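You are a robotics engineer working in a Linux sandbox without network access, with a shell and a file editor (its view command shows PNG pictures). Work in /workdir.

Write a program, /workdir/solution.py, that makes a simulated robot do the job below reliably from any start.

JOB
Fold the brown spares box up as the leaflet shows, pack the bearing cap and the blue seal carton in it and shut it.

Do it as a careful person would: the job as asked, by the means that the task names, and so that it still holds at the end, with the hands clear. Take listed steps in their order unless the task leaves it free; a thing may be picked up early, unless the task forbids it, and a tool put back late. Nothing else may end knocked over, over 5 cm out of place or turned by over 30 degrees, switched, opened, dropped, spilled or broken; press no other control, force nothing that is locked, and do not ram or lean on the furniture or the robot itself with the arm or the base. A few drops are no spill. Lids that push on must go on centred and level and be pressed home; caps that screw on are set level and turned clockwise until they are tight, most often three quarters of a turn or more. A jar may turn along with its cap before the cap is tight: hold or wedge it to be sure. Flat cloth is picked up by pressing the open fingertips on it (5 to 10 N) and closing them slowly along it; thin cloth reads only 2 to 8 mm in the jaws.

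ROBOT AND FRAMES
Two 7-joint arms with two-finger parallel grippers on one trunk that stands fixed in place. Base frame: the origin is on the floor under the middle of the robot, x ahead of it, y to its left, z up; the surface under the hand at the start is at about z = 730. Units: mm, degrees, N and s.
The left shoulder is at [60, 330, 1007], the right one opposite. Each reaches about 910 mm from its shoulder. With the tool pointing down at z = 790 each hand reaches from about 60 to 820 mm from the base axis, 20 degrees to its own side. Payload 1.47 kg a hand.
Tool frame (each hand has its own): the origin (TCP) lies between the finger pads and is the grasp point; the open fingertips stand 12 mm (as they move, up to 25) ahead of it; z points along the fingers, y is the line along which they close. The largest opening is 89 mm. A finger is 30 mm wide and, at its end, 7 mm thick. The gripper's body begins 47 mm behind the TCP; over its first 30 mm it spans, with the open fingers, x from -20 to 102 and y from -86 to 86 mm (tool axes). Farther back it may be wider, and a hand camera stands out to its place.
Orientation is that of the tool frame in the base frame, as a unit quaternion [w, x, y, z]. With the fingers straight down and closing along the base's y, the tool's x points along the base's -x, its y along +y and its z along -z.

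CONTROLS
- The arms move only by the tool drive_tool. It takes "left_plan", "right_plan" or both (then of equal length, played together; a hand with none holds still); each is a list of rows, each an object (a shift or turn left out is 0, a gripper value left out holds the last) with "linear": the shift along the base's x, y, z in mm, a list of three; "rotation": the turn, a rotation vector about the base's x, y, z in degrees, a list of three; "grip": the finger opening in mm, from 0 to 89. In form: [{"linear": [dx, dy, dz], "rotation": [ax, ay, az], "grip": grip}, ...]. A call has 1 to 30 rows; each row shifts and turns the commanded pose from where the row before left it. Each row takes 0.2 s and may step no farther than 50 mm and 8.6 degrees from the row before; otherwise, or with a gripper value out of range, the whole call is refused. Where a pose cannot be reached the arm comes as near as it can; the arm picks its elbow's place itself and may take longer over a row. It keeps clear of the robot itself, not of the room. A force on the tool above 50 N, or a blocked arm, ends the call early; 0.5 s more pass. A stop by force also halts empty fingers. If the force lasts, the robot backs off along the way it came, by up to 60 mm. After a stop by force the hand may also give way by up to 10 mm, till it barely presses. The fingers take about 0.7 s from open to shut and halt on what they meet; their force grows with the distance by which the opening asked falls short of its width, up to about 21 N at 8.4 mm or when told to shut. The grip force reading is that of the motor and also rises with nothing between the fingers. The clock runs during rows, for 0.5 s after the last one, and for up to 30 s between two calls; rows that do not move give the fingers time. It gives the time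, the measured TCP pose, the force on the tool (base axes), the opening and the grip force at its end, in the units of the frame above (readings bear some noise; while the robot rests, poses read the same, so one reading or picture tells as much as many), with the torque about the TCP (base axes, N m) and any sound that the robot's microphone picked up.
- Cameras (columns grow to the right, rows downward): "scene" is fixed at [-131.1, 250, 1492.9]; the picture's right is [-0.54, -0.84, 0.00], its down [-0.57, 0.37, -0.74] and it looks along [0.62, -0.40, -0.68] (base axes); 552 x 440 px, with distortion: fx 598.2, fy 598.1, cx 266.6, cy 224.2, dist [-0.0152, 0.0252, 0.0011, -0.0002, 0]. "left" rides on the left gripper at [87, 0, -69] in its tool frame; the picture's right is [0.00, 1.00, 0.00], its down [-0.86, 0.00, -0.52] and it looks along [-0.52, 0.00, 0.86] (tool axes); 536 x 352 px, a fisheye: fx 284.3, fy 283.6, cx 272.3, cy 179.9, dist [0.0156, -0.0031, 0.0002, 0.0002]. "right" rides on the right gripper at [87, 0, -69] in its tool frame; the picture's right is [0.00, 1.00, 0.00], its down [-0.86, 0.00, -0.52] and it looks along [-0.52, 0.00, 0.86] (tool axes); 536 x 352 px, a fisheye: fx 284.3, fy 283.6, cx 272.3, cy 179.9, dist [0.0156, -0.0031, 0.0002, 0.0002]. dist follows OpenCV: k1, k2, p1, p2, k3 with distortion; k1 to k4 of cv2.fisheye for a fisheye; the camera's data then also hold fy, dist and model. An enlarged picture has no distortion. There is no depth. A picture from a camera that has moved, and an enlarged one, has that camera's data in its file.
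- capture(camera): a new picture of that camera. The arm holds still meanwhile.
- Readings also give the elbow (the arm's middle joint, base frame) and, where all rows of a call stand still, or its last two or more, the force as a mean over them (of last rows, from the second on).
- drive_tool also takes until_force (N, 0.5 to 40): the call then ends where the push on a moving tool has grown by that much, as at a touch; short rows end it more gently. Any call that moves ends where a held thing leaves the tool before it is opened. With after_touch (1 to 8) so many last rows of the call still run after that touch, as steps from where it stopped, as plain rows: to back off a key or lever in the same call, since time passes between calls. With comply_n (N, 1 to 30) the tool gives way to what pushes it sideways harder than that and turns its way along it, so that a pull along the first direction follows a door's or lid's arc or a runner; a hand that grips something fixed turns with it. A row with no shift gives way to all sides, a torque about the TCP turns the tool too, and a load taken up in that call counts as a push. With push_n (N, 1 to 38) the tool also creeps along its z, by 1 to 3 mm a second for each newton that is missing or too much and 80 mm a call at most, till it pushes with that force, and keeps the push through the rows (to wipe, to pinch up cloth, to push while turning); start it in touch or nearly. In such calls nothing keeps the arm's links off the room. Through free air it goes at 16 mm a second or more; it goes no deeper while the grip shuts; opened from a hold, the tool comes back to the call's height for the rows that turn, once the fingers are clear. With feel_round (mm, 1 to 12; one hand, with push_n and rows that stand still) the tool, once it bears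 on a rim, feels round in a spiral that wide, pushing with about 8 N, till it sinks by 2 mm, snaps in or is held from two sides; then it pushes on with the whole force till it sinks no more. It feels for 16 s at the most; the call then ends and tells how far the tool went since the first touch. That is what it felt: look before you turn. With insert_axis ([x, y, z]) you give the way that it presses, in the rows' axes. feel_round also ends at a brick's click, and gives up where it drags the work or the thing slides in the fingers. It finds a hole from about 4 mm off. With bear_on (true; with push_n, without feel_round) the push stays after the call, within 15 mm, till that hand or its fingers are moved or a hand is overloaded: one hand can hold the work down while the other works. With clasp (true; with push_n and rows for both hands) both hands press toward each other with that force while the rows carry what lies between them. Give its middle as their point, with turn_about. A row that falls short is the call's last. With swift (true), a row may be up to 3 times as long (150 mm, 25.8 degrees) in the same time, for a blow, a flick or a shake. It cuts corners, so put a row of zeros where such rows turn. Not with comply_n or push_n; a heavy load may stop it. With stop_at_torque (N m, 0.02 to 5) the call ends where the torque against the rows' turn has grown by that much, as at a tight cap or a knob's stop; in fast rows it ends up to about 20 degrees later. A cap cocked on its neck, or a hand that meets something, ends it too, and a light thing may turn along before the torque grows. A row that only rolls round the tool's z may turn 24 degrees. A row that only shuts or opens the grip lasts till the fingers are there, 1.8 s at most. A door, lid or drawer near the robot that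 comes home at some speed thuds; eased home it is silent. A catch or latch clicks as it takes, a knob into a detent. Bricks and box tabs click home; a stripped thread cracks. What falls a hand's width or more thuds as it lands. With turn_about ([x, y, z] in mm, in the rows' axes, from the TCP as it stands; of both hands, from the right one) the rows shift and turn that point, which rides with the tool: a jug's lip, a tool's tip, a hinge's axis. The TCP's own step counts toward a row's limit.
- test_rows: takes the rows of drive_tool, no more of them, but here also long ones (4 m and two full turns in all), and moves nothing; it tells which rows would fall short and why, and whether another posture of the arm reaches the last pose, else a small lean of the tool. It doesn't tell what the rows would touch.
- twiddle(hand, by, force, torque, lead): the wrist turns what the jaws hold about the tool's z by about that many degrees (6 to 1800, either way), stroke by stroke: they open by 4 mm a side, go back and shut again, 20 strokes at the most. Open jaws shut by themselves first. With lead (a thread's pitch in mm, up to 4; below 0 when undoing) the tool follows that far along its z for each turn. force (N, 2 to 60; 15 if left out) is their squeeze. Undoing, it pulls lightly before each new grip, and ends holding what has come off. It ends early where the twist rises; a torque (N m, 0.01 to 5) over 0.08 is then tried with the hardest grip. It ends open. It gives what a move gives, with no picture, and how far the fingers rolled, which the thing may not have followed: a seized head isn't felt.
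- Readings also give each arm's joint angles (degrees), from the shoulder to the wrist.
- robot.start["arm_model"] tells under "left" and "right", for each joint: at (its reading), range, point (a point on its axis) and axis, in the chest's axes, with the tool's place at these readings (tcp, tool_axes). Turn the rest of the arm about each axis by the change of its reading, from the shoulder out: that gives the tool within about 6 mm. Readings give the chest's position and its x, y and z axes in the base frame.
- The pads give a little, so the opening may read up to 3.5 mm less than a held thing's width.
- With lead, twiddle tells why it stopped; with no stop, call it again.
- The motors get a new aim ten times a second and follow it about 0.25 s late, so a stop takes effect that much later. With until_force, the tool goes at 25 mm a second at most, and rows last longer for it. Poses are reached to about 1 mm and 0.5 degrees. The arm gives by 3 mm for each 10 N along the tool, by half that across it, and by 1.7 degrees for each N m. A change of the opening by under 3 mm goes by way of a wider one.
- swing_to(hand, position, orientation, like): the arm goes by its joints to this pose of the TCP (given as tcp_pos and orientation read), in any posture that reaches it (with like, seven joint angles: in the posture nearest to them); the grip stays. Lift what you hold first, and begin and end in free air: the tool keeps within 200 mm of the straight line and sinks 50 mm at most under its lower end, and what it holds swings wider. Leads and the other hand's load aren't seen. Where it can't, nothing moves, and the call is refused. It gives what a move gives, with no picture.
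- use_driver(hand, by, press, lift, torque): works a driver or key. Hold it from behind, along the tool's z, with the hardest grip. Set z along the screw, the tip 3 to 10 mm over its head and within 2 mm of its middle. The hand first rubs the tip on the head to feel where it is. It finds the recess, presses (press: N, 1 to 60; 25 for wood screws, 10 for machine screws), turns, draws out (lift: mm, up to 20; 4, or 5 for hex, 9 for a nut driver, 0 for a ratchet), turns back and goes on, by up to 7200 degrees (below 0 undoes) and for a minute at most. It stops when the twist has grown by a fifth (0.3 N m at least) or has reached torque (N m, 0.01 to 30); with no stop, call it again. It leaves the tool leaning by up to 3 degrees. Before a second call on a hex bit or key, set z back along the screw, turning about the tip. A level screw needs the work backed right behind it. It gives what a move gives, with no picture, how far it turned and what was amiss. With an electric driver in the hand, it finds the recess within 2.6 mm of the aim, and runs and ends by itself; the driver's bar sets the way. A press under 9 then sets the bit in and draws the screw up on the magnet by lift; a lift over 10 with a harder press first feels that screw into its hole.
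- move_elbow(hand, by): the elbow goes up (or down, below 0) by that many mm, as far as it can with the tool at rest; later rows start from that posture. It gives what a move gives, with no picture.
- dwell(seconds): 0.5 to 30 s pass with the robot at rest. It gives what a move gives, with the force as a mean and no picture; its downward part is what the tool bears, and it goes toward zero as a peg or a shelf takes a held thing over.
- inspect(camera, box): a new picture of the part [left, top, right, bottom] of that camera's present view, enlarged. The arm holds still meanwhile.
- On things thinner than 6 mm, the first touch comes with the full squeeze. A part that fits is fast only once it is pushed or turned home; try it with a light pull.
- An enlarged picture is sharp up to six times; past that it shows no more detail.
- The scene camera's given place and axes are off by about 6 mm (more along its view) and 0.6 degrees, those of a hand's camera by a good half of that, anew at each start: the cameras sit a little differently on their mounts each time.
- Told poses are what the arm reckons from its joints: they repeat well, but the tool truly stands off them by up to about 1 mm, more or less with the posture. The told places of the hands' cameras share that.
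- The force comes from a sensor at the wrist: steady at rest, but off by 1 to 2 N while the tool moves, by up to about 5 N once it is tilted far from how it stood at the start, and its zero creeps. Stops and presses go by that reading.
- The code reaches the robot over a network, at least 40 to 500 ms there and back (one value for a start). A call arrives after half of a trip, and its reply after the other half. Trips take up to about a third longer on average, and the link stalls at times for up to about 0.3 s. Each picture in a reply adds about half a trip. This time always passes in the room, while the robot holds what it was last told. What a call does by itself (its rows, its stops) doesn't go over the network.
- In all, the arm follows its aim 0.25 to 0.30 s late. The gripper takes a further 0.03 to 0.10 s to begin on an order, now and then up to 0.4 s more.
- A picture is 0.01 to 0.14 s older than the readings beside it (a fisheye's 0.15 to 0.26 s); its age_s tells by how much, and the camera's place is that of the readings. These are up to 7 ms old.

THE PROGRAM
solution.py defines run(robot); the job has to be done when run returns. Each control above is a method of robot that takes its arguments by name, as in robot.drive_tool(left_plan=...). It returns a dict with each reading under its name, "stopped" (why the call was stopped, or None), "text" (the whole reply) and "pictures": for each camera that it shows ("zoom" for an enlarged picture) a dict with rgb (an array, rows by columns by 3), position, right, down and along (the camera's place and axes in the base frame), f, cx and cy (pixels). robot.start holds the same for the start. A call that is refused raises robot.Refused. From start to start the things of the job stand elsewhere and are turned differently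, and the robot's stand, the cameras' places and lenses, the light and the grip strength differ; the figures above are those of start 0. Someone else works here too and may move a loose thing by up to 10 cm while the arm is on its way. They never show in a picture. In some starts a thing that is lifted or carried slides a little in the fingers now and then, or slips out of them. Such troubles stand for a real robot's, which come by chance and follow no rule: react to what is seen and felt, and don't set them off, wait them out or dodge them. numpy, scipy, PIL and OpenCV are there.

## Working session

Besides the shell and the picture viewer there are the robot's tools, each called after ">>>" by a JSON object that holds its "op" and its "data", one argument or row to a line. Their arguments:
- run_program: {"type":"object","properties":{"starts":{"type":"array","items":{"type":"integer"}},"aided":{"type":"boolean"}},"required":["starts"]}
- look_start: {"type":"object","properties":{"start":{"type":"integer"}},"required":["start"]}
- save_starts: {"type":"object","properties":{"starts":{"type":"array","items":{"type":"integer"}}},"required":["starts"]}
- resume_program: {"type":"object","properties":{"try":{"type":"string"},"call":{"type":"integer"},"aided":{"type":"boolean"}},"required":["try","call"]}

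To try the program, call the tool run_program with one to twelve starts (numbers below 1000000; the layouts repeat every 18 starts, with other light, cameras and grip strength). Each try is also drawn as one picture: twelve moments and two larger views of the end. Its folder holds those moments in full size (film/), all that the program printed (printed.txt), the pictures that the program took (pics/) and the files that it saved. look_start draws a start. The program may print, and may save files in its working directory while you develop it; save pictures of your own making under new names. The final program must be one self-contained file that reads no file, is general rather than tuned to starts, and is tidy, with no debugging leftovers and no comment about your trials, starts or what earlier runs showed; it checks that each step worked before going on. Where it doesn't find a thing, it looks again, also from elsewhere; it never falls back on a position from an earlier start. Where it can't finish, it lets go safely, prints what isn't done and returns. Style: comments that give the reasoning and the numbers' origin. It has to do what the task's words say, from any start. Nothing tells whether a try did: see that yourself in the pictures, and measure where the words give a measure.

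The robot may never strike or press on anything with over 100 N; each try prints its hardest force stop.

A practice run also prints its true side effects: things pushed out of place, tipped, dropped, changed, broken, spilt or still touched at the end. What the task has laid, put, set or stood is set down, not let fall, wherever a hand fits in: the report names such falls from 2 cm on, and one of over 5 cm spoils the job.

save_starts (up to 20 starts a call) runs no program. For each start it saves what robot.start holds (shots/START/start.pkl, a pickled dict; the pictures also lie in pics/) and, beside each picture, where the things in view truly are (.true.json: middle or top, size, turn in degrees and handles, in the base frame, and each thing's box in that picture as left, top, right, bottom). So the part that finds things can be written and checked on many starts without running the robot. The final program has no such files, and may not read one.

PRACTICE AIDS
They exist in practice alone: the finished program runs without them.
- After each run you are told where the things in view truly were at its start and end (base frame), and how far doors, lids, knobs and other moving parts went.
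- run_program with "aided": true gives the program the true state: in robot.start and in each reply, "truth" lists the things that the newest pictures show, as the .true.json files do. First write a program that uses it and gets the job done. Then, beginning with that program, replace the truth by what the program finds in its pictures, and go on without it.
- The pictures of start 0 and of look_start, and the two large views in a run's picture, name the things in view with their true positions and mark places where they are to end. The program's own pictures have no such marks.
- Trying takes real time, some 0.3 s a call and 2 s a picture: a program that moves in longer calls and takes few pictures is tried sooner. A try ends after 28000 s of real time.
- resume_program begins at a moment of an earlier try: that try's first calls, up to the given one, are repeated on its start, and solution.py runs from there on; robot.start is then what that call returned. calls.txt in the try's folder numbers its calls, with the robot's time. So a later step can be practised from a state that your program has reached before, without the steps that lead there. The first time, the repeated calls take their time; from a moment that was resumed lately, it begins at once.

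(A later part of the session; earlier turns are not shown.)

>>> {"op": "run_program", "data": {
  "starts": [2,8,1,17,3,7,9,15],
  "aided": true
}}

```text
start 2: the program ran to its end; ended at 712 s after 394 calls; force stops 0; side effects: none; picture: runs/056_start2/film.png
truly, at the start (base frame, mm): brown spares box middle [635.0, -262.0, 731.0], turned -174.0 degrees; bearing cap middle [608.0, -2.0, 742.0], turned 86.0 degrees; brown spares box inside top [635.0, -264.0, 733.0], turned -174.0 degrees; blue seal carton middle [569.0, 83.0, 741.0], turned -101.0 degrees; brown spares box right side middle [509.0, -275.0, 731.0], turned to 0.0 degrees (shut 90.0, open 0.0); brown spares box right back ear middle [520.0, -386.0, 731.0], turned to 0.0 degrees (shut 90.0, open 0.0); brown spares box right front ear middle [498.0, -163.0, 731.0], turned to -0.0 degrees (shut 90.0, open 0.0); brown spares box right lid wing middle [540.0, -495.0, 731.0], turned to 0.0 degrees (shut 90.0, open 0.0); brown spares box back wall middle [646.0, -374.0, 731.0], turned to -0.0 degrees (shut 90.0, open 0.0); brown spares box front wall middle [624.0, -151.0, 731.0], turned to -0.0 degrees (shut 90.0, open 0.0); gauge caddy middle [590.0, 345.0, 748.0], turned -90.0 degrees; brown spares box wall top middle [622.0, -122.0, 731.0], turned to -0.0 degrees (shut 90.0, open 0.0); brown spares box lid middle [656.0, -481.0, 731.0], turned to 0.0 degrees (shut 90.0, open 0.0); brown spares box inner wall middle [619.0, -94.0, 731.0], turned to -0.0 degrees (shut 90.0, open 0.0)
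truly, at the end (base frame, mm): brown spares box wall top middle [496.0, -63.0, 783.0], turned to 81.1 degrees (shut 90.0, open 0.0); brown spares box front wall middle [496.0, -60.0, 757.0], turned to 89.5 degrees (shut 90.0, open 0.0); brown spares box lid flap middle [497.0, -71.0, 764.0], turned to 87.9 degrees (shut 90.0, open 0.0); brown spares box inner wall middle [496.0, -67.0, 758.0], turned to 98.0 degrees (shut 90.0, open 0.0); brown spares box lid middle [506.0, -153.0, 784.0], turned to 91.6 degrees (shut 90.0, open 0.0); brown spares box left lid wing middle [601.0, -138.0, 764.0], turned to 95.1 degrees (shut 90.0, open 0.0); brown spares box right side middle [405.0, -158.0, 757.0], turned to 90.0 degrees (shut 90.0, open 0.0); brown spares box back wall middle [516.0, -233.0, 757.0], turned to 87.5 degrees (shut 90.0, open 0.0); brown spares box left side middle [606.0, -134.0, 757.0], turned to 90.2 degrees (shut 90.0, open 0.0); gauge caddy middle [590.0, 345.0, 748.0], turned -90.0 degrees; leaflet middle [958.0, -407.0, 863.0], turned -93.0 degrees
truly, parts that move: brown spares box right side turns from 90 (shut) to 0 (open) degrees: 0 at the start, 0 to 152.3 on the way, 90 at the end; brown spares box right back ear turns from 90 (shut) to 0 (open) degrees: 0 at the start, -50.4 to 155.4 on the way, 90 at the end; brown spares box right front ear turns from 90 (shut) to 0 (open) degrees: -0 at the start, -50.4 to 155.5 on the way, 89.6 at the end; brown spares box right lid wing turns from 90 (shut) to 0 (open) degrees: 0 at the start, 0 to 165.6 on the way, 95.2 at the end; brown spares box back wall turns from 90 (shut) to 0 (open) degrees: -0 at the start, -0.2 to 90.5 on the way, 87.5 at the end; brown spares box front wall turns from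 90 (shut) to 0 (open) degrees: -0 at the start, -0 to 90.5 on the way, 89.5 at the end; brown spares box wall top turns from 90 (shut) to 0 (open) degrees: -0 at the start, -0 to 97.5 on the way, 81.1 at the end; brown spares box lid turns from 90 (shut) to 0 (open) degrees: 0 at the start, -0.2 to 92 on the way, 91.6 at the end
The box is folded, packed and shut.

start 8: the program ran to its end; ended at 780 s after 342 calls; force stops 1, the hardest at 50 N; side effects: none; picture: runs/056_start8/film.png
truly, at the start (base frame, mm): brown spares box middle [497.0, -330.0, 731.0], turned 166.0 degrees; bearing cap middle [537.0, 137.0, 742.0], turned -169.0 degrees; brown spares box inside top [496.0, -331.0, 733.0], turned 166.0 degrees; blue seal carton middle [450.0, -36.0, 741.0], turned 121.0 degrees; brown spares box back wall middle [469.0, -438.0, 731.0], turned to -0.0 degrees (shut 90.0, open 0.0); brown spares box right side middle [373.0, -298.0, 731.0], turned to 0.0 degrees (shut 90.0, open 0.0); brown spares box right back ear middle [346.0, -407.0, 731.0], turned to 0.0 degrees (shut 90.0, open 0.0); brown spares box front wall middle [524.0, -221.0, 731.0], turned to -0.0 degrees (shut 90.0, open 0.0); brown spares box left side middle [620.0, -361.0, 731.0], turned to 0.0 degrees (shut 90.0, open 0.0); brown spares box left back ear middle [592.0, -469.0, 731.0], turned to 0.0 degrees (shut 90.0, open 0.0); brown spares box lid middle [442.0, -542.0, 731.0], turned to 0.0 degrees (shut 90.0, open 0.0); brown spares box wall top middle [531.0, -193.0, 731.0], turned to -0.0 degrees (shut 90.0, open 0.0); brown spares box right front ear middle [401.0, -189.0, 731.0], turned to -0.0 degrees (shut 90.0, open 0.0); brown spares box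 right lid wing middle [328.0, -516.0, 731.0], turned to 0.0 degrees (shut 90.0, open 0.0); brown spares box inner wall middle [538.0, -165.0, 731.0], turned to -0.0 degrees (shut 90.0, open 0.0); brown spares box left front ear middle [647.0, -252.0, 731.0], turned to -0.0 degrees (shut 90.0, open 0.0)
truly, at the end (base frame, mm): brown spares box wall top middle [441.0, -78.0, 783.0], turned to 80.9 degrees (shut 90.0, open 0.0); brown spares box front wall middle [441.0, -75.0, 757.0], turned to 89.5 degrees (shut 90.0, open 0.0); brown spares box lid flap middle [442.0, -86.0, 765.0], turned to 88.2 degrees (shut 90.0, open 0.0); brown spares box inner wall middle [442.0, -82.0, 759.0], turned to 98.2 degrees (shut 90.0, open 0.0); brown spares box lid middle [451.0, -168.0, 784.0], turned to 91.3 degrees (shut 90.0, open 0.0); brown spares box left lid wing middle [545.0, -154.0, 765.0], turned to 96.5 degrees (shut 90.0, open 0.0); brown spares box right lid wing middle [356.0, -175.0, 765.0], turned to 96.4 degrees (shut 90.0, open 0.0); brown spares box left side middle [551.0, -150.0, 757.0], turned to 90.4 degrees (shut 90.0, open 0.0); brown spares box right side middle [349.0, -172.0, 757.0], turned to 89.9 degrees (shut 90.0, open 0.0); brown spares box back wall middle [459.0, -248.0, 757.0], turned to 87.5 degrees (shut 90.0, open 0.0); gauge caddy middle [491.0, 345.0, 748.0], turned -90.0 degrees; leaflet middle [863.0, -429.0, 863.0], turned -87.0 degrees
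truly, parts that move: brown spares box back wall turns from 90 (shut) to 0 (open) degrees: -0 at the start, -0.2 to 90.5 on the way, 87.5 at the end; brown spares box right side turns from 90 (shut) to 0 (open) degrees: 0 at the start, 0 to 153.2 on the way, 89.9 at the end; brown spares box right back ear turns from 90 (shut) to 0 (open) degrees: 0 at the start, -53.7 to 157.2 on the way, 90 at the end; brown spares box front wall turns from 90 (shut) to 0 (open) degrees: -0 at the start, -0 to 90.7 on the way, 89.5 at the end; brown spares box left side turns from 90 (shut) to 0 (open) degrees: 0 at the start, 0 to 157.3 on the way, 90.4 at the end; brown spares box left back ear turns from 90 (shut) to 0 (open) degrees: 0 at the start, -66.9 to 156.3 on the way, 89.3 at the end; brown spares box lid turns from 90 (shut) to 0 (open) degrees: 0 at the start, -0.2 to 91.9 on the way, 91.3 at the end; brown spares box wall top turns from 90 (shut) to 0 (open) degrees: -0 at the start, -0 to 97.4 on the way, 80.9 at the end
Trying again: the left arm was stopped in row 5 (left hand): the force on the tool passed its limit at 50 N (the readings are from after the stop); the commanded pose is now the measured one
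The box is folded, packed and shut.

start 1: the program ran to its end; ended at 749 s after 354 calls; force stops 0; side effects: none; picture: runs/056_start1/film.png
truly, at the start (base frame, mm): brown spares box middle [540.0, -25.0, 731.0], turned 174.0 degrees; bearing cap middle [662.0, 188.0, 742.0], turned 14.0 degrees; brown spares box inside top [540.0, -26.0, 733.0], turned 174.0 degrees; blue seal carton middle [652.0, 337.0, 741.0], turned -46.0 degrees; brown spares box lid middle [519.0, -243.0, 731.0], turned to 0.0 degrees (shut 90.0, open 0.0); brown spares box back wall middle [529.0, -136.0, 731.0], turned to -0.0 degrees (shut 90.0, open 0.0); brown spares box left lid wing middle [635.0, -258.0, 731.0], turned to 0.0 degrees (shut 90.0, open 0.0); brown spares box left back ear middle [656.0, -148.0, 731.0], turned to 0.0 degrees (shut 90.0, open 0.0); brown spares box lid flap middle [509.0, -345.0, 731.0], turned to 0.0 degrees (shut 90.0, open 0.0); brown spares box right lid wing middle [402.0, -235.0, 731.0], turned to 0.0 degrees (shut 90.0, open 0.0); brown spares box right back ear middle [403.0, -123.0, 731.0], turned to 0.0 degrees (shut 90.0, open 0.0); brown spares box left side middle [667.0, -37.0, 731.0], turned to 0.0 degrees (shut 90.0, open 0.0); brown spares box inner wall middle [557.0, 144.0, 731.0], turned to -0.0 degrees (shut 90.0, open 0.0); brown spares box wall top middle [554.0, 116.0, 731.0], turned to -0.0 degrees (shut 90.0, open 0.0); gauge caddy middle [590.0, 495.0, 748.0], turned -90.0 degrees; brown spares box right side middle [414.0, -12.0, 731.0], turned to 0.0 degrees (shut 90.0, open 0.0)
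truly, at the end (base frame, mm): brown spares box wall top middle [538.0, 43.0, 783.0], turned to 81.1 degrees (shut 90.0, open 0.0); brown spares box front wall middle [537.0, 46.0, 757.0], turned to 89.5 degrees (shut 90.0, open 0.0); brown spares box lid flap middle [538.0, 34.0, 765.0], turned to 88.2 degrees (shut 90.0, open 0.0); brown spares box inner wall middle [538.0, 39.0, 758.0], turned to 98.0 degrees (shut 90.0, open 0.0); brown spares box lid middle [544.0, -48.0, 784.0], turned to 91.3 degrees (shut 90.0, open 0.0); brown spares box right lid wing middle [449.0, -51.0, 765.0], turned to 95.7 degrees (shut 90.0, open 0.0); brown spares box left lid wing middle [639.0, -37.0, 765.0], turned to 96.0 degrees (shut 90.0, open 0.0); brown spares box right side middle [443.0, -48.0, 757.0], turned to 90.0 degrees (shut 90.0, open 0.0); brown spares box left side middle [644.0, -33.0, 757.0], turned to 91.3 degrees (shut 90.0, open 0.0); brown spares box back wall middle [550.0, -128.0, 757.0], turned to 87.5 degrees (shut 90.0, open 0.0); leaflet middle [881.0, -326.0, 863.0], turned -94.0 degrees; gauge caddy middle [590.0, 495.0, 748.0], turned -90.0 degrees
truly, parts that move: brown spares box lid turns from 90 (shut) to 0 (open) degrees: 0 at the start, -0.2 to 92 on the way, 91.3 at the end; brown spares box back wall turns from 90 (shut) to 0 (open) degrees: -0 at the start, -0.1 to 90.5 on the way, 87.5 at the end; brown spares box left lid wing turns from 90 (shut) to 0 (open) degrees: 0 at the start, 0 to 165.3 on the way, 96 at the end; brown spares box left back ear turns from 90 (shut) to 0 (open) degrees: 0 at the start, -68 to 158.7 on the way, 89.6 at the end; brown spares box lid flap turns from 90 (shut) to 0 (open) degrees: 0 at the start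, 0 to 146.7 on the way, 88.2 at the end; brown spares box right lid wing turns from 90 (shut) to 0 (open) degrees: 0 at the start, 0 to 164.6 on the way, 95.7 at the end; brown spares box right back ear turns from 90 (shut) to 0 (open) degrees: 0 at the start, -49.8 to 155.2 on the way, 90 at the end; brown spares box left side turns from 90 (shut) to 0 (open) degrees: 0 at the start, 0 to 157.6 on the way, 91.3 at the end
Trying again: an item slipped out of the fingers
The box is folded, packed and shut.

start 17: the program ran to its end; ended at 647 s after 345 calls; force stops 0; side effects: none; picture: runs/056_start17/film.png
truly, at the start (base frame, mm): brown spares box middle [382.0, -170.0, 731.0], turned -163.0 degrees; bearing cap middle [592.0, -7.0, 742.0], turned 80.0 degrees; brown spares box inside top [383.0, -172.0, 733.0], turned -163.0 degrees; blue seal carton middle [376.0, 94.0, 741.0], turned 24.0 degrees; brown spares box left front ear middle [471.0, -26.0, 731.0], turned to -0.0 degrees (shut 90.0, open 0.0); brown spares box inner wall middle [333.0, -8.0, 731.0], turned to -0.0 degrees (shut 90.0, open 0.0); brown spares box wall top middle [342.0, -35.0, 731.0], turned to -0.0 degrees (shut 90.0, open 0.0); brown spares box front wall middle [350.0, -62.0, 731.0], turned to -0.0 degrees (shut 90.0, open 0.0); brown spares box left side middle [504.0, -133.0, 731.0], turned to 0.0 degrees (shut 90.0, open 0.0); brown spares box back wall middle [415.0, -278.0, 731.0], turned to -0.0 degrees (shut 90.0, open 0.0); brown spares box right back ear middle [293.0, -314.0, 731.0], turned to 0.0 degrees (shut 90.0, open 0.0); gauge caddy middle [440.0, 345.0, 748.0], turned -90.0 degrees; brown spares box lid middle [445.0, -380.0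, 731.0], turned to 0.0 degrees (shut 90.0, open 0.0); brown spares box right side middle [260.0, -207.0, 731.0], turned to 0.0 degrees (shut 90.0, open 0.0); brown spares box right lid wing middle [335.0, -417.0, 731.0], turned to 0.0 degrees (shut 90.0, open 0.0); brown spares box left back ear middle [536.0, -240.0, 731.0], turned to 0.0 degrees (shut 90.0, open 0.0)
truly, at the end (base frame, mm): brown spares box wall top middle [394.0, -97.0, 783.0], turned to 81.4 degrees (shut 90.0, open 0.0); brown spares box front wall middle [394.0, -94.0, 757.0], turned to 89.5 degrees (shut 90.0, open 0.0); brown spares box lid flap middle [396.0, -105.0, 763.0], turned to 87.8 degrees (shut 90.0, open 0.0); brown spares box inner wall middle [395.0, -101.0, 758.0], turned to 97.7 degrees (shut 90.0, open 0.0); brown spares box lid middle [408.0, -186.0, 783.0], turned to 91.8 degrees (shut 90.0, open 0.0); brown spares box right lid wing middle [314.0, -198.0, 764.0], turned to 95.4 degrees (shut 90.0, open 0.0); brown spares box left lid wing middle [502.0, -168.0, 764.0], turned to 95.6 degrees (shut 90.0, open 0.0); brown spares box right side middle [307.0, -195.0, 757.0], turned to 89.8 degrees (shut 90.0, open 0.0); brown spares box left side middle [508.0, -163.0, 757.0], turned to 89.9 degrees (shut 90.0, open 0.0); brown spares box back wall middle [421.0, -266.0, 757.0], turned to 87.5 degrees (shut 90.0, open 0.0); leaflet middle [747.0, -314.0, 863.0], turned -83.0 degrees; gauge caddy middle [440.0, 345.0, 748.0], turned -90.0 degrees
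truly, parts that move: brown spares box left front ear turns from 90 (shut) to 0 (open) degrees: -0 at the start, -66.7 to 157.4 on the way, 89.6 at the end; brown spares box inner wall turns from 90 (shut) to 0 (open) degrees: -0 at the start, -0 to 108.8 on the way, 97.7 at the end; brown spares box wall top turns from 90 (shut) to 0 (open) degrees: -0 at the start, -0 to 97.2 on the way, 81.4 at the end; brown spares box front wall turns from 90 (shut) to 0 (open) degrees: -0 at the start, -0 to 90.5 on the way, 89.5 at the end; brown spares box left side turns from 90 (shut) to 0 (open) degrees: 0 at the start, 0 to 157.2 on the way, 89.9 at the end; brown spares box back wall turns from 90 (shut) to 0 (open) degrees: -0 at the start, -0.2 to 90.5 on the way, 87.5 at the end; brown spares box right back ear turns from 90 (shut) to 0 (open) degrees: 0 at the start, -57.3 to 154.6 on the way, 86.7 at the end; brown spares box lid turns from 90 (shut) to 0 (open) degrees: 0 at the start, -0.2 to 92.3 on the way, 91.8 at the end
The box is folded, packed and shut.

start 3: the program ran to its end; ended at 619 s after 338 calls; force stops 0; side effects: none; picture: runs/056_start3/film.png
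truly, at the start (base frame, mm): brown spares box middle [455.0, -123.0, 731.0], turned -163.0 degrees; bearing cap middle [527.0, 169.0, 742.0], turned 110.0 degrees; brown spares box inside top [456.0, -124.0, 733.0], turned -163.0 degrees; blue seal carton middle [343.0, 176.0, 741.0], turned -13.0 degrees; brown spares box back wall middle [489.0, -230.0, 731.0], turned to -0.0 degrees (shut 90.0, open 0.0); brown spares box right side middle [334.0, -160.0, 731.0], turned to 0.0 degrees (shut 90.0, open 0.0); brown spares box inner wall middle [405.0, 39.0, 731.0], turned to -0.0 degrees (shut 90.0, open 0.0); brown spares box right back ear middle [367.0, -267.0, 731.0], turned to 0.0 degrees (shut 90.0, open 0.0); brown spares box front wall middle [422.0, -15.0, 731.0], turned to -0.0 degrees (shut 90.0, open 0.0); brown spares box left side middle [577.0, -85.0, 731.0], turned to 0.0 degrees (shut 90.0, open 0.0); brown spares box wall top middle [414.0, 12.0, 731.0], turned to -0.0 degrees (shut 90.0, open 0.0); brown spares box right front ear middle [301.0, -53.0, 731.0], turned to -0.0 degrees (shut 90.0, open 0.0); brown spares box left back ear middle [610.0, -192.0, 731.0], turned to 0.0 degrees (shut 90.0, open 0.0); brown spares box lid middle [520.0, -332.0, 731.0], turned to 0.0 degrees (shut 90.0, open 0.0); brown spares box left front ear middle [544.0, 22.0, 731.0], turned to -0.0 degrees (shut 90.0, open 0.0); brown spares box right lid wing middle [409.0, -370.0, 731.0], turned to 0.0 degrees (shut 90.0, open 0.0)
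truly, at the end (base frame, mm): brown spares box wall top middle [420.0, 44.0, 783.0], turned to 81.8 degrees (shut 90.0, open 0.0); brown spares box front wall middle [420.0, 47.0, 757.0], turned to 89.5 degrees (shut 90.0, open 0.0); brown spares box lid flap middle [422.0, 36.0, 764.0], turned to 88.1 degrees (shut 90.0, open 0.0); brown spares box inner wall middle [421.0, 41.0, 758.0], turned to 97.3 degrees (shut 90.0, open 0.0); brown spares box lid middle [439.0, -44.0, 784.0], turned to 91.4 degrees (shut 90.0, open 0.0); brown spares box left lid wing middle [531.0, -21.0, 764.0], turned to 95.6 degrees (shut 90.0, open 0.0); brown spares box right side middle [338.0, -59.0, 757.0], turned to 90.0 degrees (shut 90.0, open 0.0); brown spares box left side middle [537.0, -16.0, 757.0], turned to 90.5 degrees (shut 90.0, open 0.0); brown spares box back wall middle [456.0, -123.0, 757.0], turned to 87.5 degrees (shut 90.0, open 0.0); leaflet middle [798.0, -281.0, 863.0], turned -104.0 degrees; gauge caddy middle [490.0, 445.0, 748.0], turned -90.0 degrees
truly, parts that move: brown spares box back wall turns from 90 (shut) to 0 (open) degrees: -0 at the start, -0.2 to 90.5 on the way, 87.5 at the end; brown spares box right side turns from 90 (shut) to 0 (open) degrees: 0 at the start, 0 to 154.4 on the way, 90 at the end; brown spares box inner wall turns from 90 (shut) to 0 (open) degrees: -0 at the start, -0 to 109.2 on the way, 97.3 at the end; brown spares box right back ear turns from 90 (shut) to 0 (open) degrees: 0 at the start, -57.4 to 152.5 on the way, 90 at the end; brown spares box front wall turns from 90 (shut) to 0 (open) degrees: -0 at the start, -0 to 90.5 on the way, 89.5 at the end; brown spares box left side turns from 90 (shut) to 0 (open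) degrees: 0 at the start, 0 to 157.6 on the way, 90.5 at the end; brown spares box wall top turns from 90 (shut) to 0 (open) degrees: -0 at the start, -0 to 97.5 on the way, 81.8 at the end; brown spares box right front ear turns from 90 (shut) to 0 (open) degrees: -0 at the start, -57.5 to 153.1 on the way, 89.6 at the end
The box is folded, packed and shut.

start 7: the program ran to its end; ended at 757 s after 410 calls; force stops 2, the hardest at 50 N; side effects: none; picture: runs/056_start7/film.png
truly, at the start (base frame, mm): brown spares box middle [475.0, -197.0, 732.0], turned 136.0 degrees; bearing cap middle [375.0, 50.0, 742.0], turned -161.0 degrees; brown spares box inside top [474.0, -198.0, 733.0], turned 136.0 degrees; blue seal carton middle [414.0, 161.0, 741.0], turned -178.0 degrees; brown spares box right front ear middle [460.0, -28.0, 732.0], turned to -0.0 degrees (shut 90.0, open 0.0); brown spares box left back ear middle [490.0, -365.0, 732.0], turned to 0.0 degrees (shut 90.0, open 0.0); brown spares box inner wall middle [592.0, -74.0, 732.0], turned to 0.0 degrees (shut 90.0, open 0.0); brown spares box wall top middle [572.0, -94.0, 732.0], turned to 0.0 degrees (shut 90.0, open 0.0); brown spares box back wall middle [398.0, -278.0, 732.0], turned to 0.0 degrees (shut 90.0, open 0.0); brown spares box left side middle [567.0, -284.0, 732.0], turned to 0.0 degrees (shut 90.0, open 0.0); brown spares box left lid wing middle [406.0, -439.0, 732.0], turned to 0.0 degrees (shut 90.0, open 0.0); brown spares box front wall middle [552.0, -115.0, 732.0], turned to -0.0 degrees (shut 90.0, open 0.0); brown spares box lid middle [324.0, -356.0, 732.0], turned to -0.0 degrees (shut 90.0, open 0.0); red stock carton middle [788.0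, 140.0, 750.0], turned -89.0 degrees; brown spares box right side middle [383.0, -109.0, 732.0], turned to -0.0 degrees (shut 90.0, open 0.0); leaflet middle [764.0, -306.0, 863.0], turned -93.0 degrees
truly, at the end (base frame, mm): brown spares box wall top middle [422.0, -80.0, 783.0], turned to 81.3 degrees (shut 90.0, open 0.0); brown spares box lid flap middle [423.0, -88.0, 765.0], turned to 88.3 degrees (shut 90.0, open 0.0); brown spares box front wall middle [421.0, -77.0, 757.0], turned to 89.5 degrees (shut 90.0, open 0.0); brown spares box inner wall middle [422.0, -84.0, 758.0], turned to 97.8 degrees (shut 90.0, open 0.0); brown spares box lid middle [435.0, -170.0, 784.0], turned to 91.3 degrees (shut 90.0, open 0.0); brown spares box left lid wing middle [529.0, -152.0, 765.0], turned to 94.5 degrees (shut 90.0, open 0.0); brown spares box right side middle [334.0, -178.0, 757.0], turned to 89.9 degrees (shut 90.0, open 0.0); brown spares box left side middle [534.0, -147.0, 757.0], turned to 90.1 degrees (shut 90.0, open 0.0); brown spares box back wall middle [447.0, -249.0, 757.0], turned to 87.4 degrees (shut 90.0, open 0.0); leaflet middle [766.0, -306.0, 863.0], turned -93.0 degrees; gauge caddy middle [441.0, 395.0, 748.0], turned -90.0 degrees
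truly, parts that move: brown spares box right front ear turns from 90 (shut) to 0 (open) degrees: -0 at the start, -53.5 to 152.4 on the way, 89.6 at the end; brown spares box left back ear turns from 90 (shut) to 0 (open) degrees: 0 at the start, -68 to 157.9 on the way, 88.6 at the end; brown spares box inner wall turns from 90 (shut) to 0 (open) degrees: 0 at the start, 0 to 109.6 on the way, 97.8 at the end; brown spares box wall top turns from 90 (shut) to 0 (open) degrees: 0 at the start, 0 to 97.3 on the way, 81.3 at the end; brown spares box back wall turns from 90 (shut) to 0 (open) degrees: 0 at the start, -0.2 to 90.5 on the way, 87.4 at the end; brown spares box left side turns from 90 (shut) to 0 (open) degrees: 0 at the start, 0 to 157.6 on the way, 90.1 at the end; brown spares box left lid wing turns from 90 (shut) to 0 (open) degrees: 0 at the start, 0 to 163.8 on the way, 94.5 at the end; brown spares box front wall turns from 90 (shut) to 0 (open) degrees: -0 at the start, -0 to 90.5 on the way, 89.5 at the end
Trying again: the left arm was stopped in row 5 (left hand): the force on the tool passed its limit at 50 N (the readings are from after the stop); the commanded pose is now the measured one
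Trying again: the right arm was stopped in row 1 (left hand): the force on the tool passed its limit at 50 N (the readings are from after the stop); the commanded pose is now the measured one
Trying again: the bearing cap is not between the fingers
Trying again: the fingers met something on their way down to the bearing cap
The box is folded, packed and shut.

start 9: the program ran to its end; ended at 714 s after 350 calls; force stops 0; side effects: none; picture: runs/056_start9/film.png
truly, at the start (base frame, mm): brown spares box middle [441.0, -4.0, 731.0], turned 171.0 degrees; bearing cap middle [689.0, 107.0, 742.0], turned -1.0 degrees; brown spares box inside top [441.0, -5.0, 733.0], turned 171.0 degrees; blue seal carton middle [508.0, 283.0, 741.0], turned 109.0 degrees; brown spares box back wall middle [423.0, -115.0, 731.0], turned to -0.0 degrees (shut 90.0, open 0.0); brown spares box left back ear middle [549.0, -134.0, 731.0], turned to 0.0 degrees (shut 90.0, open 0.0); brown spares box lid middle [406.0, -220.0, 731.0], turned to 0.0 degrees (shut 90.0, open 0.0); brown spares box left side middle [567.0, -24.0, 731.0], turned to 0.0 degrees (shut 90.0, open 0.0); brown spares box left lid wing middle [521.0, -242.0, 731.0], turned to 0.0 degrees (shut 90.0, open 0.0); brown spares box right back ear middle [298.0, -94.0, 731.0], turned to 0.0 degrees (shut 90.0, open 0.0); brown spares box right lid wing middle [290.0, -205.0, 731.0], turned to 0.0 degrees (shut 90.0, open 0.0); brown spares box right side middle [315.0, 16.0, 731.0], turned to 0.0 degrees (shut 90.0, open 0.0); brown spares box inner wall middle [468.0, 164.0, 731.0], turned to -0.0 degrees (shut 90.0, open 0.0); brown spares box wall top middle [463.0, 136.0, 731.0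], turned to -0.0 degrees (shut 90.0, open 0.0); brown spares box front wall middle [459.0, 107.0, 731.0], turned to -0.0 degrees (shut 90.0, open 0.0); brown spares box lid flap middle [390.0, -321.0, 731.0], turned to 0.0 degrees (shut 90.0, open 0.0)
truly, at the end (base frame, mm): brown spares box wall top middle [431.0, 84.0, 783.0], turned to 81.4 degrees (shut 90.0, open 0.0); brown spares box front wall middle [430.0, 88.0, 757.0], turned to 89.5 degrees (shut 90.0, open 0.0); brown spares box lid flap middle [433.0, 76.0, 765.0], turned to 88.2 degrees (shut 90.0, open 0.0); brown spares box inner wall middle [432.0, 81.0, 758.0], turned to 97.7 degrees (shut 90.0, open 0.0); brown spares box lid middle [453.0, -4.0, 784.0], turned to 91.3 degrees (shut 90.0, open 0.0); brown spares box right side middle [353.0, -22.0, 757.0], turned to 89.8 degrees (shut 90.0, open 0.0); brown spares box left side middle [550.0, 28.0, 757.0], turned to 90.5 degrees (shut 90.0, open 0.0); brown spares box back wall middle [473.0, -82.0, 757.0], turned to 87.5 degrees (shut 90.0, open 0.0); leaflet middle [847.0, -321.0, 863.0], turned -89.0 degrees; gauge caddy middle [491.0, 445.0, 748.0], turned -90.0 degrees
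truly, parts that move: brown spares box back wall turns from 90 (shut) to 0 (open) degrees: -0 at the start, -0.1 to 90.5 on the way, 87.5 at the end; brown spares box left back ear turns from 90 (shut) to 0 (open) degrees: 0 at the start, -68.4 to 157.4 on the way, 89 at the end; brown spares box lid turns from 90 (shut) to 0 (open) degrees: 0 at the start, -0.2 to 92 on the way, 91.3 at the end; brown spares box left side turns from 90 (shut) to 0 (open) degrees: 0 at the start, 0 to 157.7 on the way, 90.5 at the end; brown spares box left lid wing turns from 90 (shut) to 0 (open) degrees: 0 at the start, 0 to 165 on the way, 95.7 at the end; brown spares box right back ear turns from 90 (shut) to 0 (open) degrees: 0 at the start, -46.3 to 153.6 on the way, 87 at the end; brown spares box right lid wing turns from 90 (shut) to 0 (open) degrees: 0 at the start, 0 to 165.5 on the way, 96.1 at the end; brown spares box right side turns from 90 (shut) to 0 (open) degrees: 0 at the start, 0 to 151.2 on the way, 89.8 at the end
The box is folded, packed and shut.

start 15: the program ran to its end; ended at 688 s after 366 calls; force stops 0; side effects: none; picture: runs/056_start15/film.png
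truly, at the start (base frame, mm): brown spares box middle [495.0, -163.0, 731.0], turned 148.0 degrees; bearing cap middle [672.0, 158.0, 742.0], turned 31.0 degrees; brown spares box inside top [494.0, -165.0, 733.0], turned 148.0 degrees; blue seal carton middle [544.0, 105.0, 741.0], turned 155.0 degrees; leaflet middle [789.0, -263.0, 863.0], turned -95.0 degrees; brown spares box left side middle [603.0, -230.0, 731.0], turned to 0.0 degrees (shut 90.0, open 0.0); brown spares box left back ear middle [544.0, -325.0, 731.0], turned to 0.0 degrees (shut 90.0, open 0.0); brown spares box left front ear middle [662.0, -135.0, 731.0], turned to -0.0 degrees (shut 90.0, open 0.0); brown spares box back wall middle [436.0, -259.0, 731.0], turned to -0.0 degrees (shut 90.0, open 0.0); brown spares box left lid wing middle [477.0, -414.0, 731.0], turned to 0.0 degrees (shut 90.0, open 0.0); brown spares box front wall middle [554.0, -68.0, 731.0], turned to -0.0 degrees (shut 90.0, open 0.0); gauge caddy middle [490.0, 445.0, 748.0], turned -90.0 degrees; brown spares box wall top middle [570.0, -43.0, 731.0], turned to -0.0 degrees (shut 90.0, open 0.0); brown spares box lid middle [380.0, -350.0, 731.0], turned to 0.0 degrees (shut 90.0, open 0.0); brown spares box inner wall middle [585.0, -19.0, 731.0], turned to -0.0 degrees (shut 90.0, open 0.0); brown spares box right side middle [387.0, -96.0, 731.0], turned to 0.0 degrees (shut 90.0, open 0.0)
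truly, at the end (base frame, mm): brown spares box wall top middle [476.0, -46.0, 783.0], turned to 81.5 degrees (shut 90.0, open 0.0); brown spares box front wall middle [476.0, -43.0, 757.0], turned to 89.5 degrees (shut 90.0, open 0.0); brown spares box lid flap middle [476.0, -55.0, 764.0], turned to 88.1 degrees (shut 90.0, open 0.0); brown spares box inner wall middle [476.0, -50.0, 758.0], turned to 97.6 degrees (shut 90.0, open 0.0); brown spares box lid middle [479.0, -137.0, 784.0], turned to 91.4 degrees (shut 90.0, open 0.0); brown spares box left side middle [580.0, -126.0, 757.0], turned to 90.4 degrees (shut 90.0, open 0.0); brown spares box back wall middle [482.0, -217.0, 757.0], turned to 87.5 degrees (shut 90.0, open 0.0); brown spares box right side middle [377.0, -133.0, 757.0], turned to 89.9 degrees (shut 90.0, open 0.0); leaflet middle [789.0, -263.0, 863.0], turned -95.0 degrees; gauge caddy middle [490.0, 445.0, 748.0], turned -90.0 degrees; white stock carton middle [838.0, 70.0, 742.0], turned -92.0 degrees; red stock carton middle [838.0, 190.0, 750.0], turned -89.0 degrees
truly, parts that move: brown spares box left side turns from 90 (shut) to 0 (open) degrees: 0 at the start, 0 to 156.7 on the way, 90.4 at the end; brown spares box left back ear turns from 90 (shut) to 0 (open) degrees: 0 at the start, -65 to 157.8 on the way, 88.4 at the end; brown spares box left front ear turns from 90 (shut) to 0 (open) degrees: -0 at the start, -65 to 157.8 on the way, 89.6 at the end; brown spares box back wall turns from 90 (shut) to 0 (open) degrees: -0 at the start, -0.1 to 90.5 on the way, 87.5 at the end; brown spares box left lid wing turns from 90 (shut) to 0 (open) degrees: 0 at the start, 0 to 164.3 on the way, 94.6 at the end; brown spares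 box front wall turns from 90 (shut) to 0 (open) degrees: -0 at the start, -0 to 90.6 on the way, 89.5 at the end; brown spares box wall top turns from 90 (shut) to 0 (open) degrees: -0 at the start, -0 to 96.8 on the way, 81.5 at the end; brown spares box lid turns from 90 (shut) to 0 (open) degrees: 0 at the start, -1.5 to 91.9 on the way, 91.4 at the end
Trying again: the bearing cap is not between the fingers
The box is folded, packed and shut.
```

```bash
cd /workdir; cp -r src src_ok056; for s in 8 7; do echo == $s; grep -n -B7 -A4 "passed its limit" runs/056_start$s/log.txt | grep -v PRINT | cut -c1-190; done
```

```text
== 8
217-===== ('make_ready', 'back', 46) call 232 [ 454.7 -167.6 5.4] Ls=90 Rs=90 LF=90 RF=90 LB=89 RB=89 fw=90 wt=81 iw=98 Lw=97 Rw=97 fl=84
218-233 545s let_go.rise l [ -4.2 -171.8 8.6] F [ 1.7 -2.2 6.9] g0.0 o [-1 0 0] | Rw=96 | [ 2.7 -3.2 -0.3]
219-234 547s let_go.rise l [ -7.4 -169.3 102.8] F [-0.1 0.3 -0.2] g0.0 o [-1 0 0] | | [ 3.5 -4.5 -0.3]
220-235 549s stand_by.rise r [ -93.7 -240.6 131.2] F [-0.4 0.1 -0.1] g42.5 o [ 0 0 -1] | | [ 3.5 -4.5 -0.3]
221-236 551s stand_by.hover r [ -0.5 -340. 229.1] F [-0.3 0.3 0. ] g0.0 o [0 1 0] | | [ 3.5 -4.5 -0.3]
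222-237 552s hold.rise l [ -6.8 -169.6 109.9] F [-0.6 0.6 -0.2] g0.0 o [-1 0 0] | | [ 3.5 -4.5 -0.3]
223-238 555s hold.hover l [ -3.4 17.1 108.2] F [-0.6 0.7 -0.7] g0.0 o [0 0 0] | | [ 3.5 -4.5 -0.3]
224:239 557s make_ready.hold l [-3.7 18. 8.3] F [ 0.3 -0. 0.1] g0.0 o [-1 0 0] | | [ 3.5 -4.5 -0.3] STOP stopped in row 5 (left hand): the force on the tool passed its limit at 50 N (the rea
226-240 559s get_clear.rise l [ -4.2 18.4 129.6] F [ 0.5 0.9 -1.2] g0.0 o [0 0 0] | | [ 3.4 -4.5 -0.4]
227-===== ('make_ready', 'back', 46) call 240 [ 454.7 -167.6 5.4] Ls=90 Rs=90 LF=90 RF=90 LB=89 RB=89 fw=90 wt=81 iw=98 Lw=97 Rw=96 fl=84
228-241 560s stand_by.hover r [ 0.1 -340.2 229.2] F [-0.4 0.3 -0.3] g0.0 o [ 0 0 -1] | | [ 3.4 -4.5 -0.4]
229-242 562s hold.hover l [ -0. 16.6 115.4] F [ 0.1 0.2 -0.4] g0.0 o [-1 0 0] | | [ 3.5 -4.5 -0.3]
== 7
240-===== ('make_ready', 'back', 36) call 255 [ 432.6 -162.8 8.3] Ls=90 Rs=90 LF=90 RF=90 LB=88 RB=85 fw=90 wt=81 iw=98 Lw=95 Rw=95 fl=82
241-256 501s let_go.rise l [ -3.5 -169.7 8.6] F [ 1.2 -1.8 6.5] g0.0 o [0 0 0] | | [ 2.5 -7. -0.6]
242-257 502s let_go.rise l [ -5.3 -166.3 102.1] F [ 0.2 0.4 -0.1] g0.0 o [0 0 0] | | [ 2.8 -7.9 -0.5]
243-258 503s stand_by.rise r [ -92.4 -240.8 132.3] F [ 0.2 -0.3 0.3] g41.9 o [0 0 0] | | [ 2.8 -7.9 -0.5]
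244-259 506s stand_by.hover r [ 0.5 -340. 230.2] F [-0.1 0. 0.4] g0.0 o [0 0 0] | | [ 2.8 -7.9 -0.5]
245-260 506s hold.rise l [ -5.9 -165.8 110. ] F [ 0.4 -0.1 -0.3] g0.0 o [0 0 0] | | [ 2.8 -7.9 -0.5]
246-261 508s hold.hover l [ -1.8 20.1 107.5] F [ 0.4 0.1 -0.2] g0.0 o [0 0 0] | | [ 2.8 -7.9 -0.5]
247:262 510s make_ready.hold l [-2.2 20.4 8.4] F [-0.2 0.6 1.6] g0.0 o [0 0 0] | | [ 2.8 -8.1 -0.5] STOP stopped in row 5 (left hand): the force on the tool passed its limit at 50 N (the rea
249-263 512s get_clear.rise l [ -2. 21. 130.3] F [ 0.8 0.4 -0.2] g0.0 o [0 0 0] | | [ 2.8 -8. -0.6]
250-===== ('make_ready', 'back', 36) call 263 [ 432.6 -162.8 8.3] Ls=90 Rs=90 LF=90 RF=90 LB=88 RB=85 fw=90 wt=81 iw=98 Lw=95 Rw=95 fl=82
251-264 512s stand_by.hover r [ 0. -339.4 229.7] F [-0.2 0.1 0.4] g0.0 o [0 0 0] | | [ 2.8 -8. -0.6]
252-265 513s hold.hover l [ -0.3 15.1 116.3] F [-0.1 0. -0.3] g0.0 o [0 0 0] | | [ 2.8 -8.1 -0.5]
--
254-267 517s bear_down.touch l [ 0.2 16. 8.8] F [0.1 0.3 0.3] g0.0 o [0 0 0] | | [ 2.8 -7.6 -0.6] T
255-268 519s hold.bear_down l [ 1.7 13.9 8.3] F [-2.2 6.1 17.6] g0.0 o [0 0 0] | | [ 1.7 -5.9 -0.5]
256-269 520s hold.bear_down l [ 1.7 14. 8.5] F [-0.1 0.4 18.5] g0.0 o [0 0 0] | | [ 1.7 -5.9 -0.5]
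257-270 523s locate.hover r [ 0.5 -150.2 150.5] F [-0.1 0. 0.1] g0.0 o [ 0 0 18] | | [ 1.7 -5.9 -0.5]
258-located [ 429.8 -157.8 8.8] err [-0.2 -0.4 0. ]
259-273 527s raise_lid.hover r [ 1.2 -302. 111.2] F [-0.1 0.1 0.3] g79.5 o [ 0 1 18] | | [-0.3 -0.5 -0. ]
260-274 529s fold.raise_lid r [ 1.2 -300.6 25.2] F [0.2 0.2 0.2] g79.5 o [ 0 1 19] | | [-0.3 -0.3 -0. ]
261:275 530s raise_lid.grip r [ 0.8 -301.4 15.5] F [-0.1 -0.4 0.4] g3.3 o [0 1 1] | fl=90 | [-1. 1.3 0.2] STOP stopped in row 1 (left hand): the force on the tool passed its limit at 50 N (t
263-276 531s get_clear.grip r [ 1.5 -301. 15.3] F [-0.2 0. 0.3] g20.1 o [0 1 2] | fl=82 | [-1.2 1.3 0.2]
264-277 533s get_clear.rise r [ 1. -301.3 129.2] F [-0.1 0.1 0.3] g20.1 o [0 0 2] | | [-1.5 1.4 0.3]
265-278 534s get_clear.rise l [ 3.9 8.7 30.8] F [ 0.3 0.2 -0.2] g0.0 o [0 0 0] | | [-1.5 1.4 0.3]
266-279 536s get_clear.rise l [ 3.1 8.3 129.7] F [ 0.1 -0.1 -0.5] g0.0 o [0 0 0] | | [-1.4 1.4 0.3]
```

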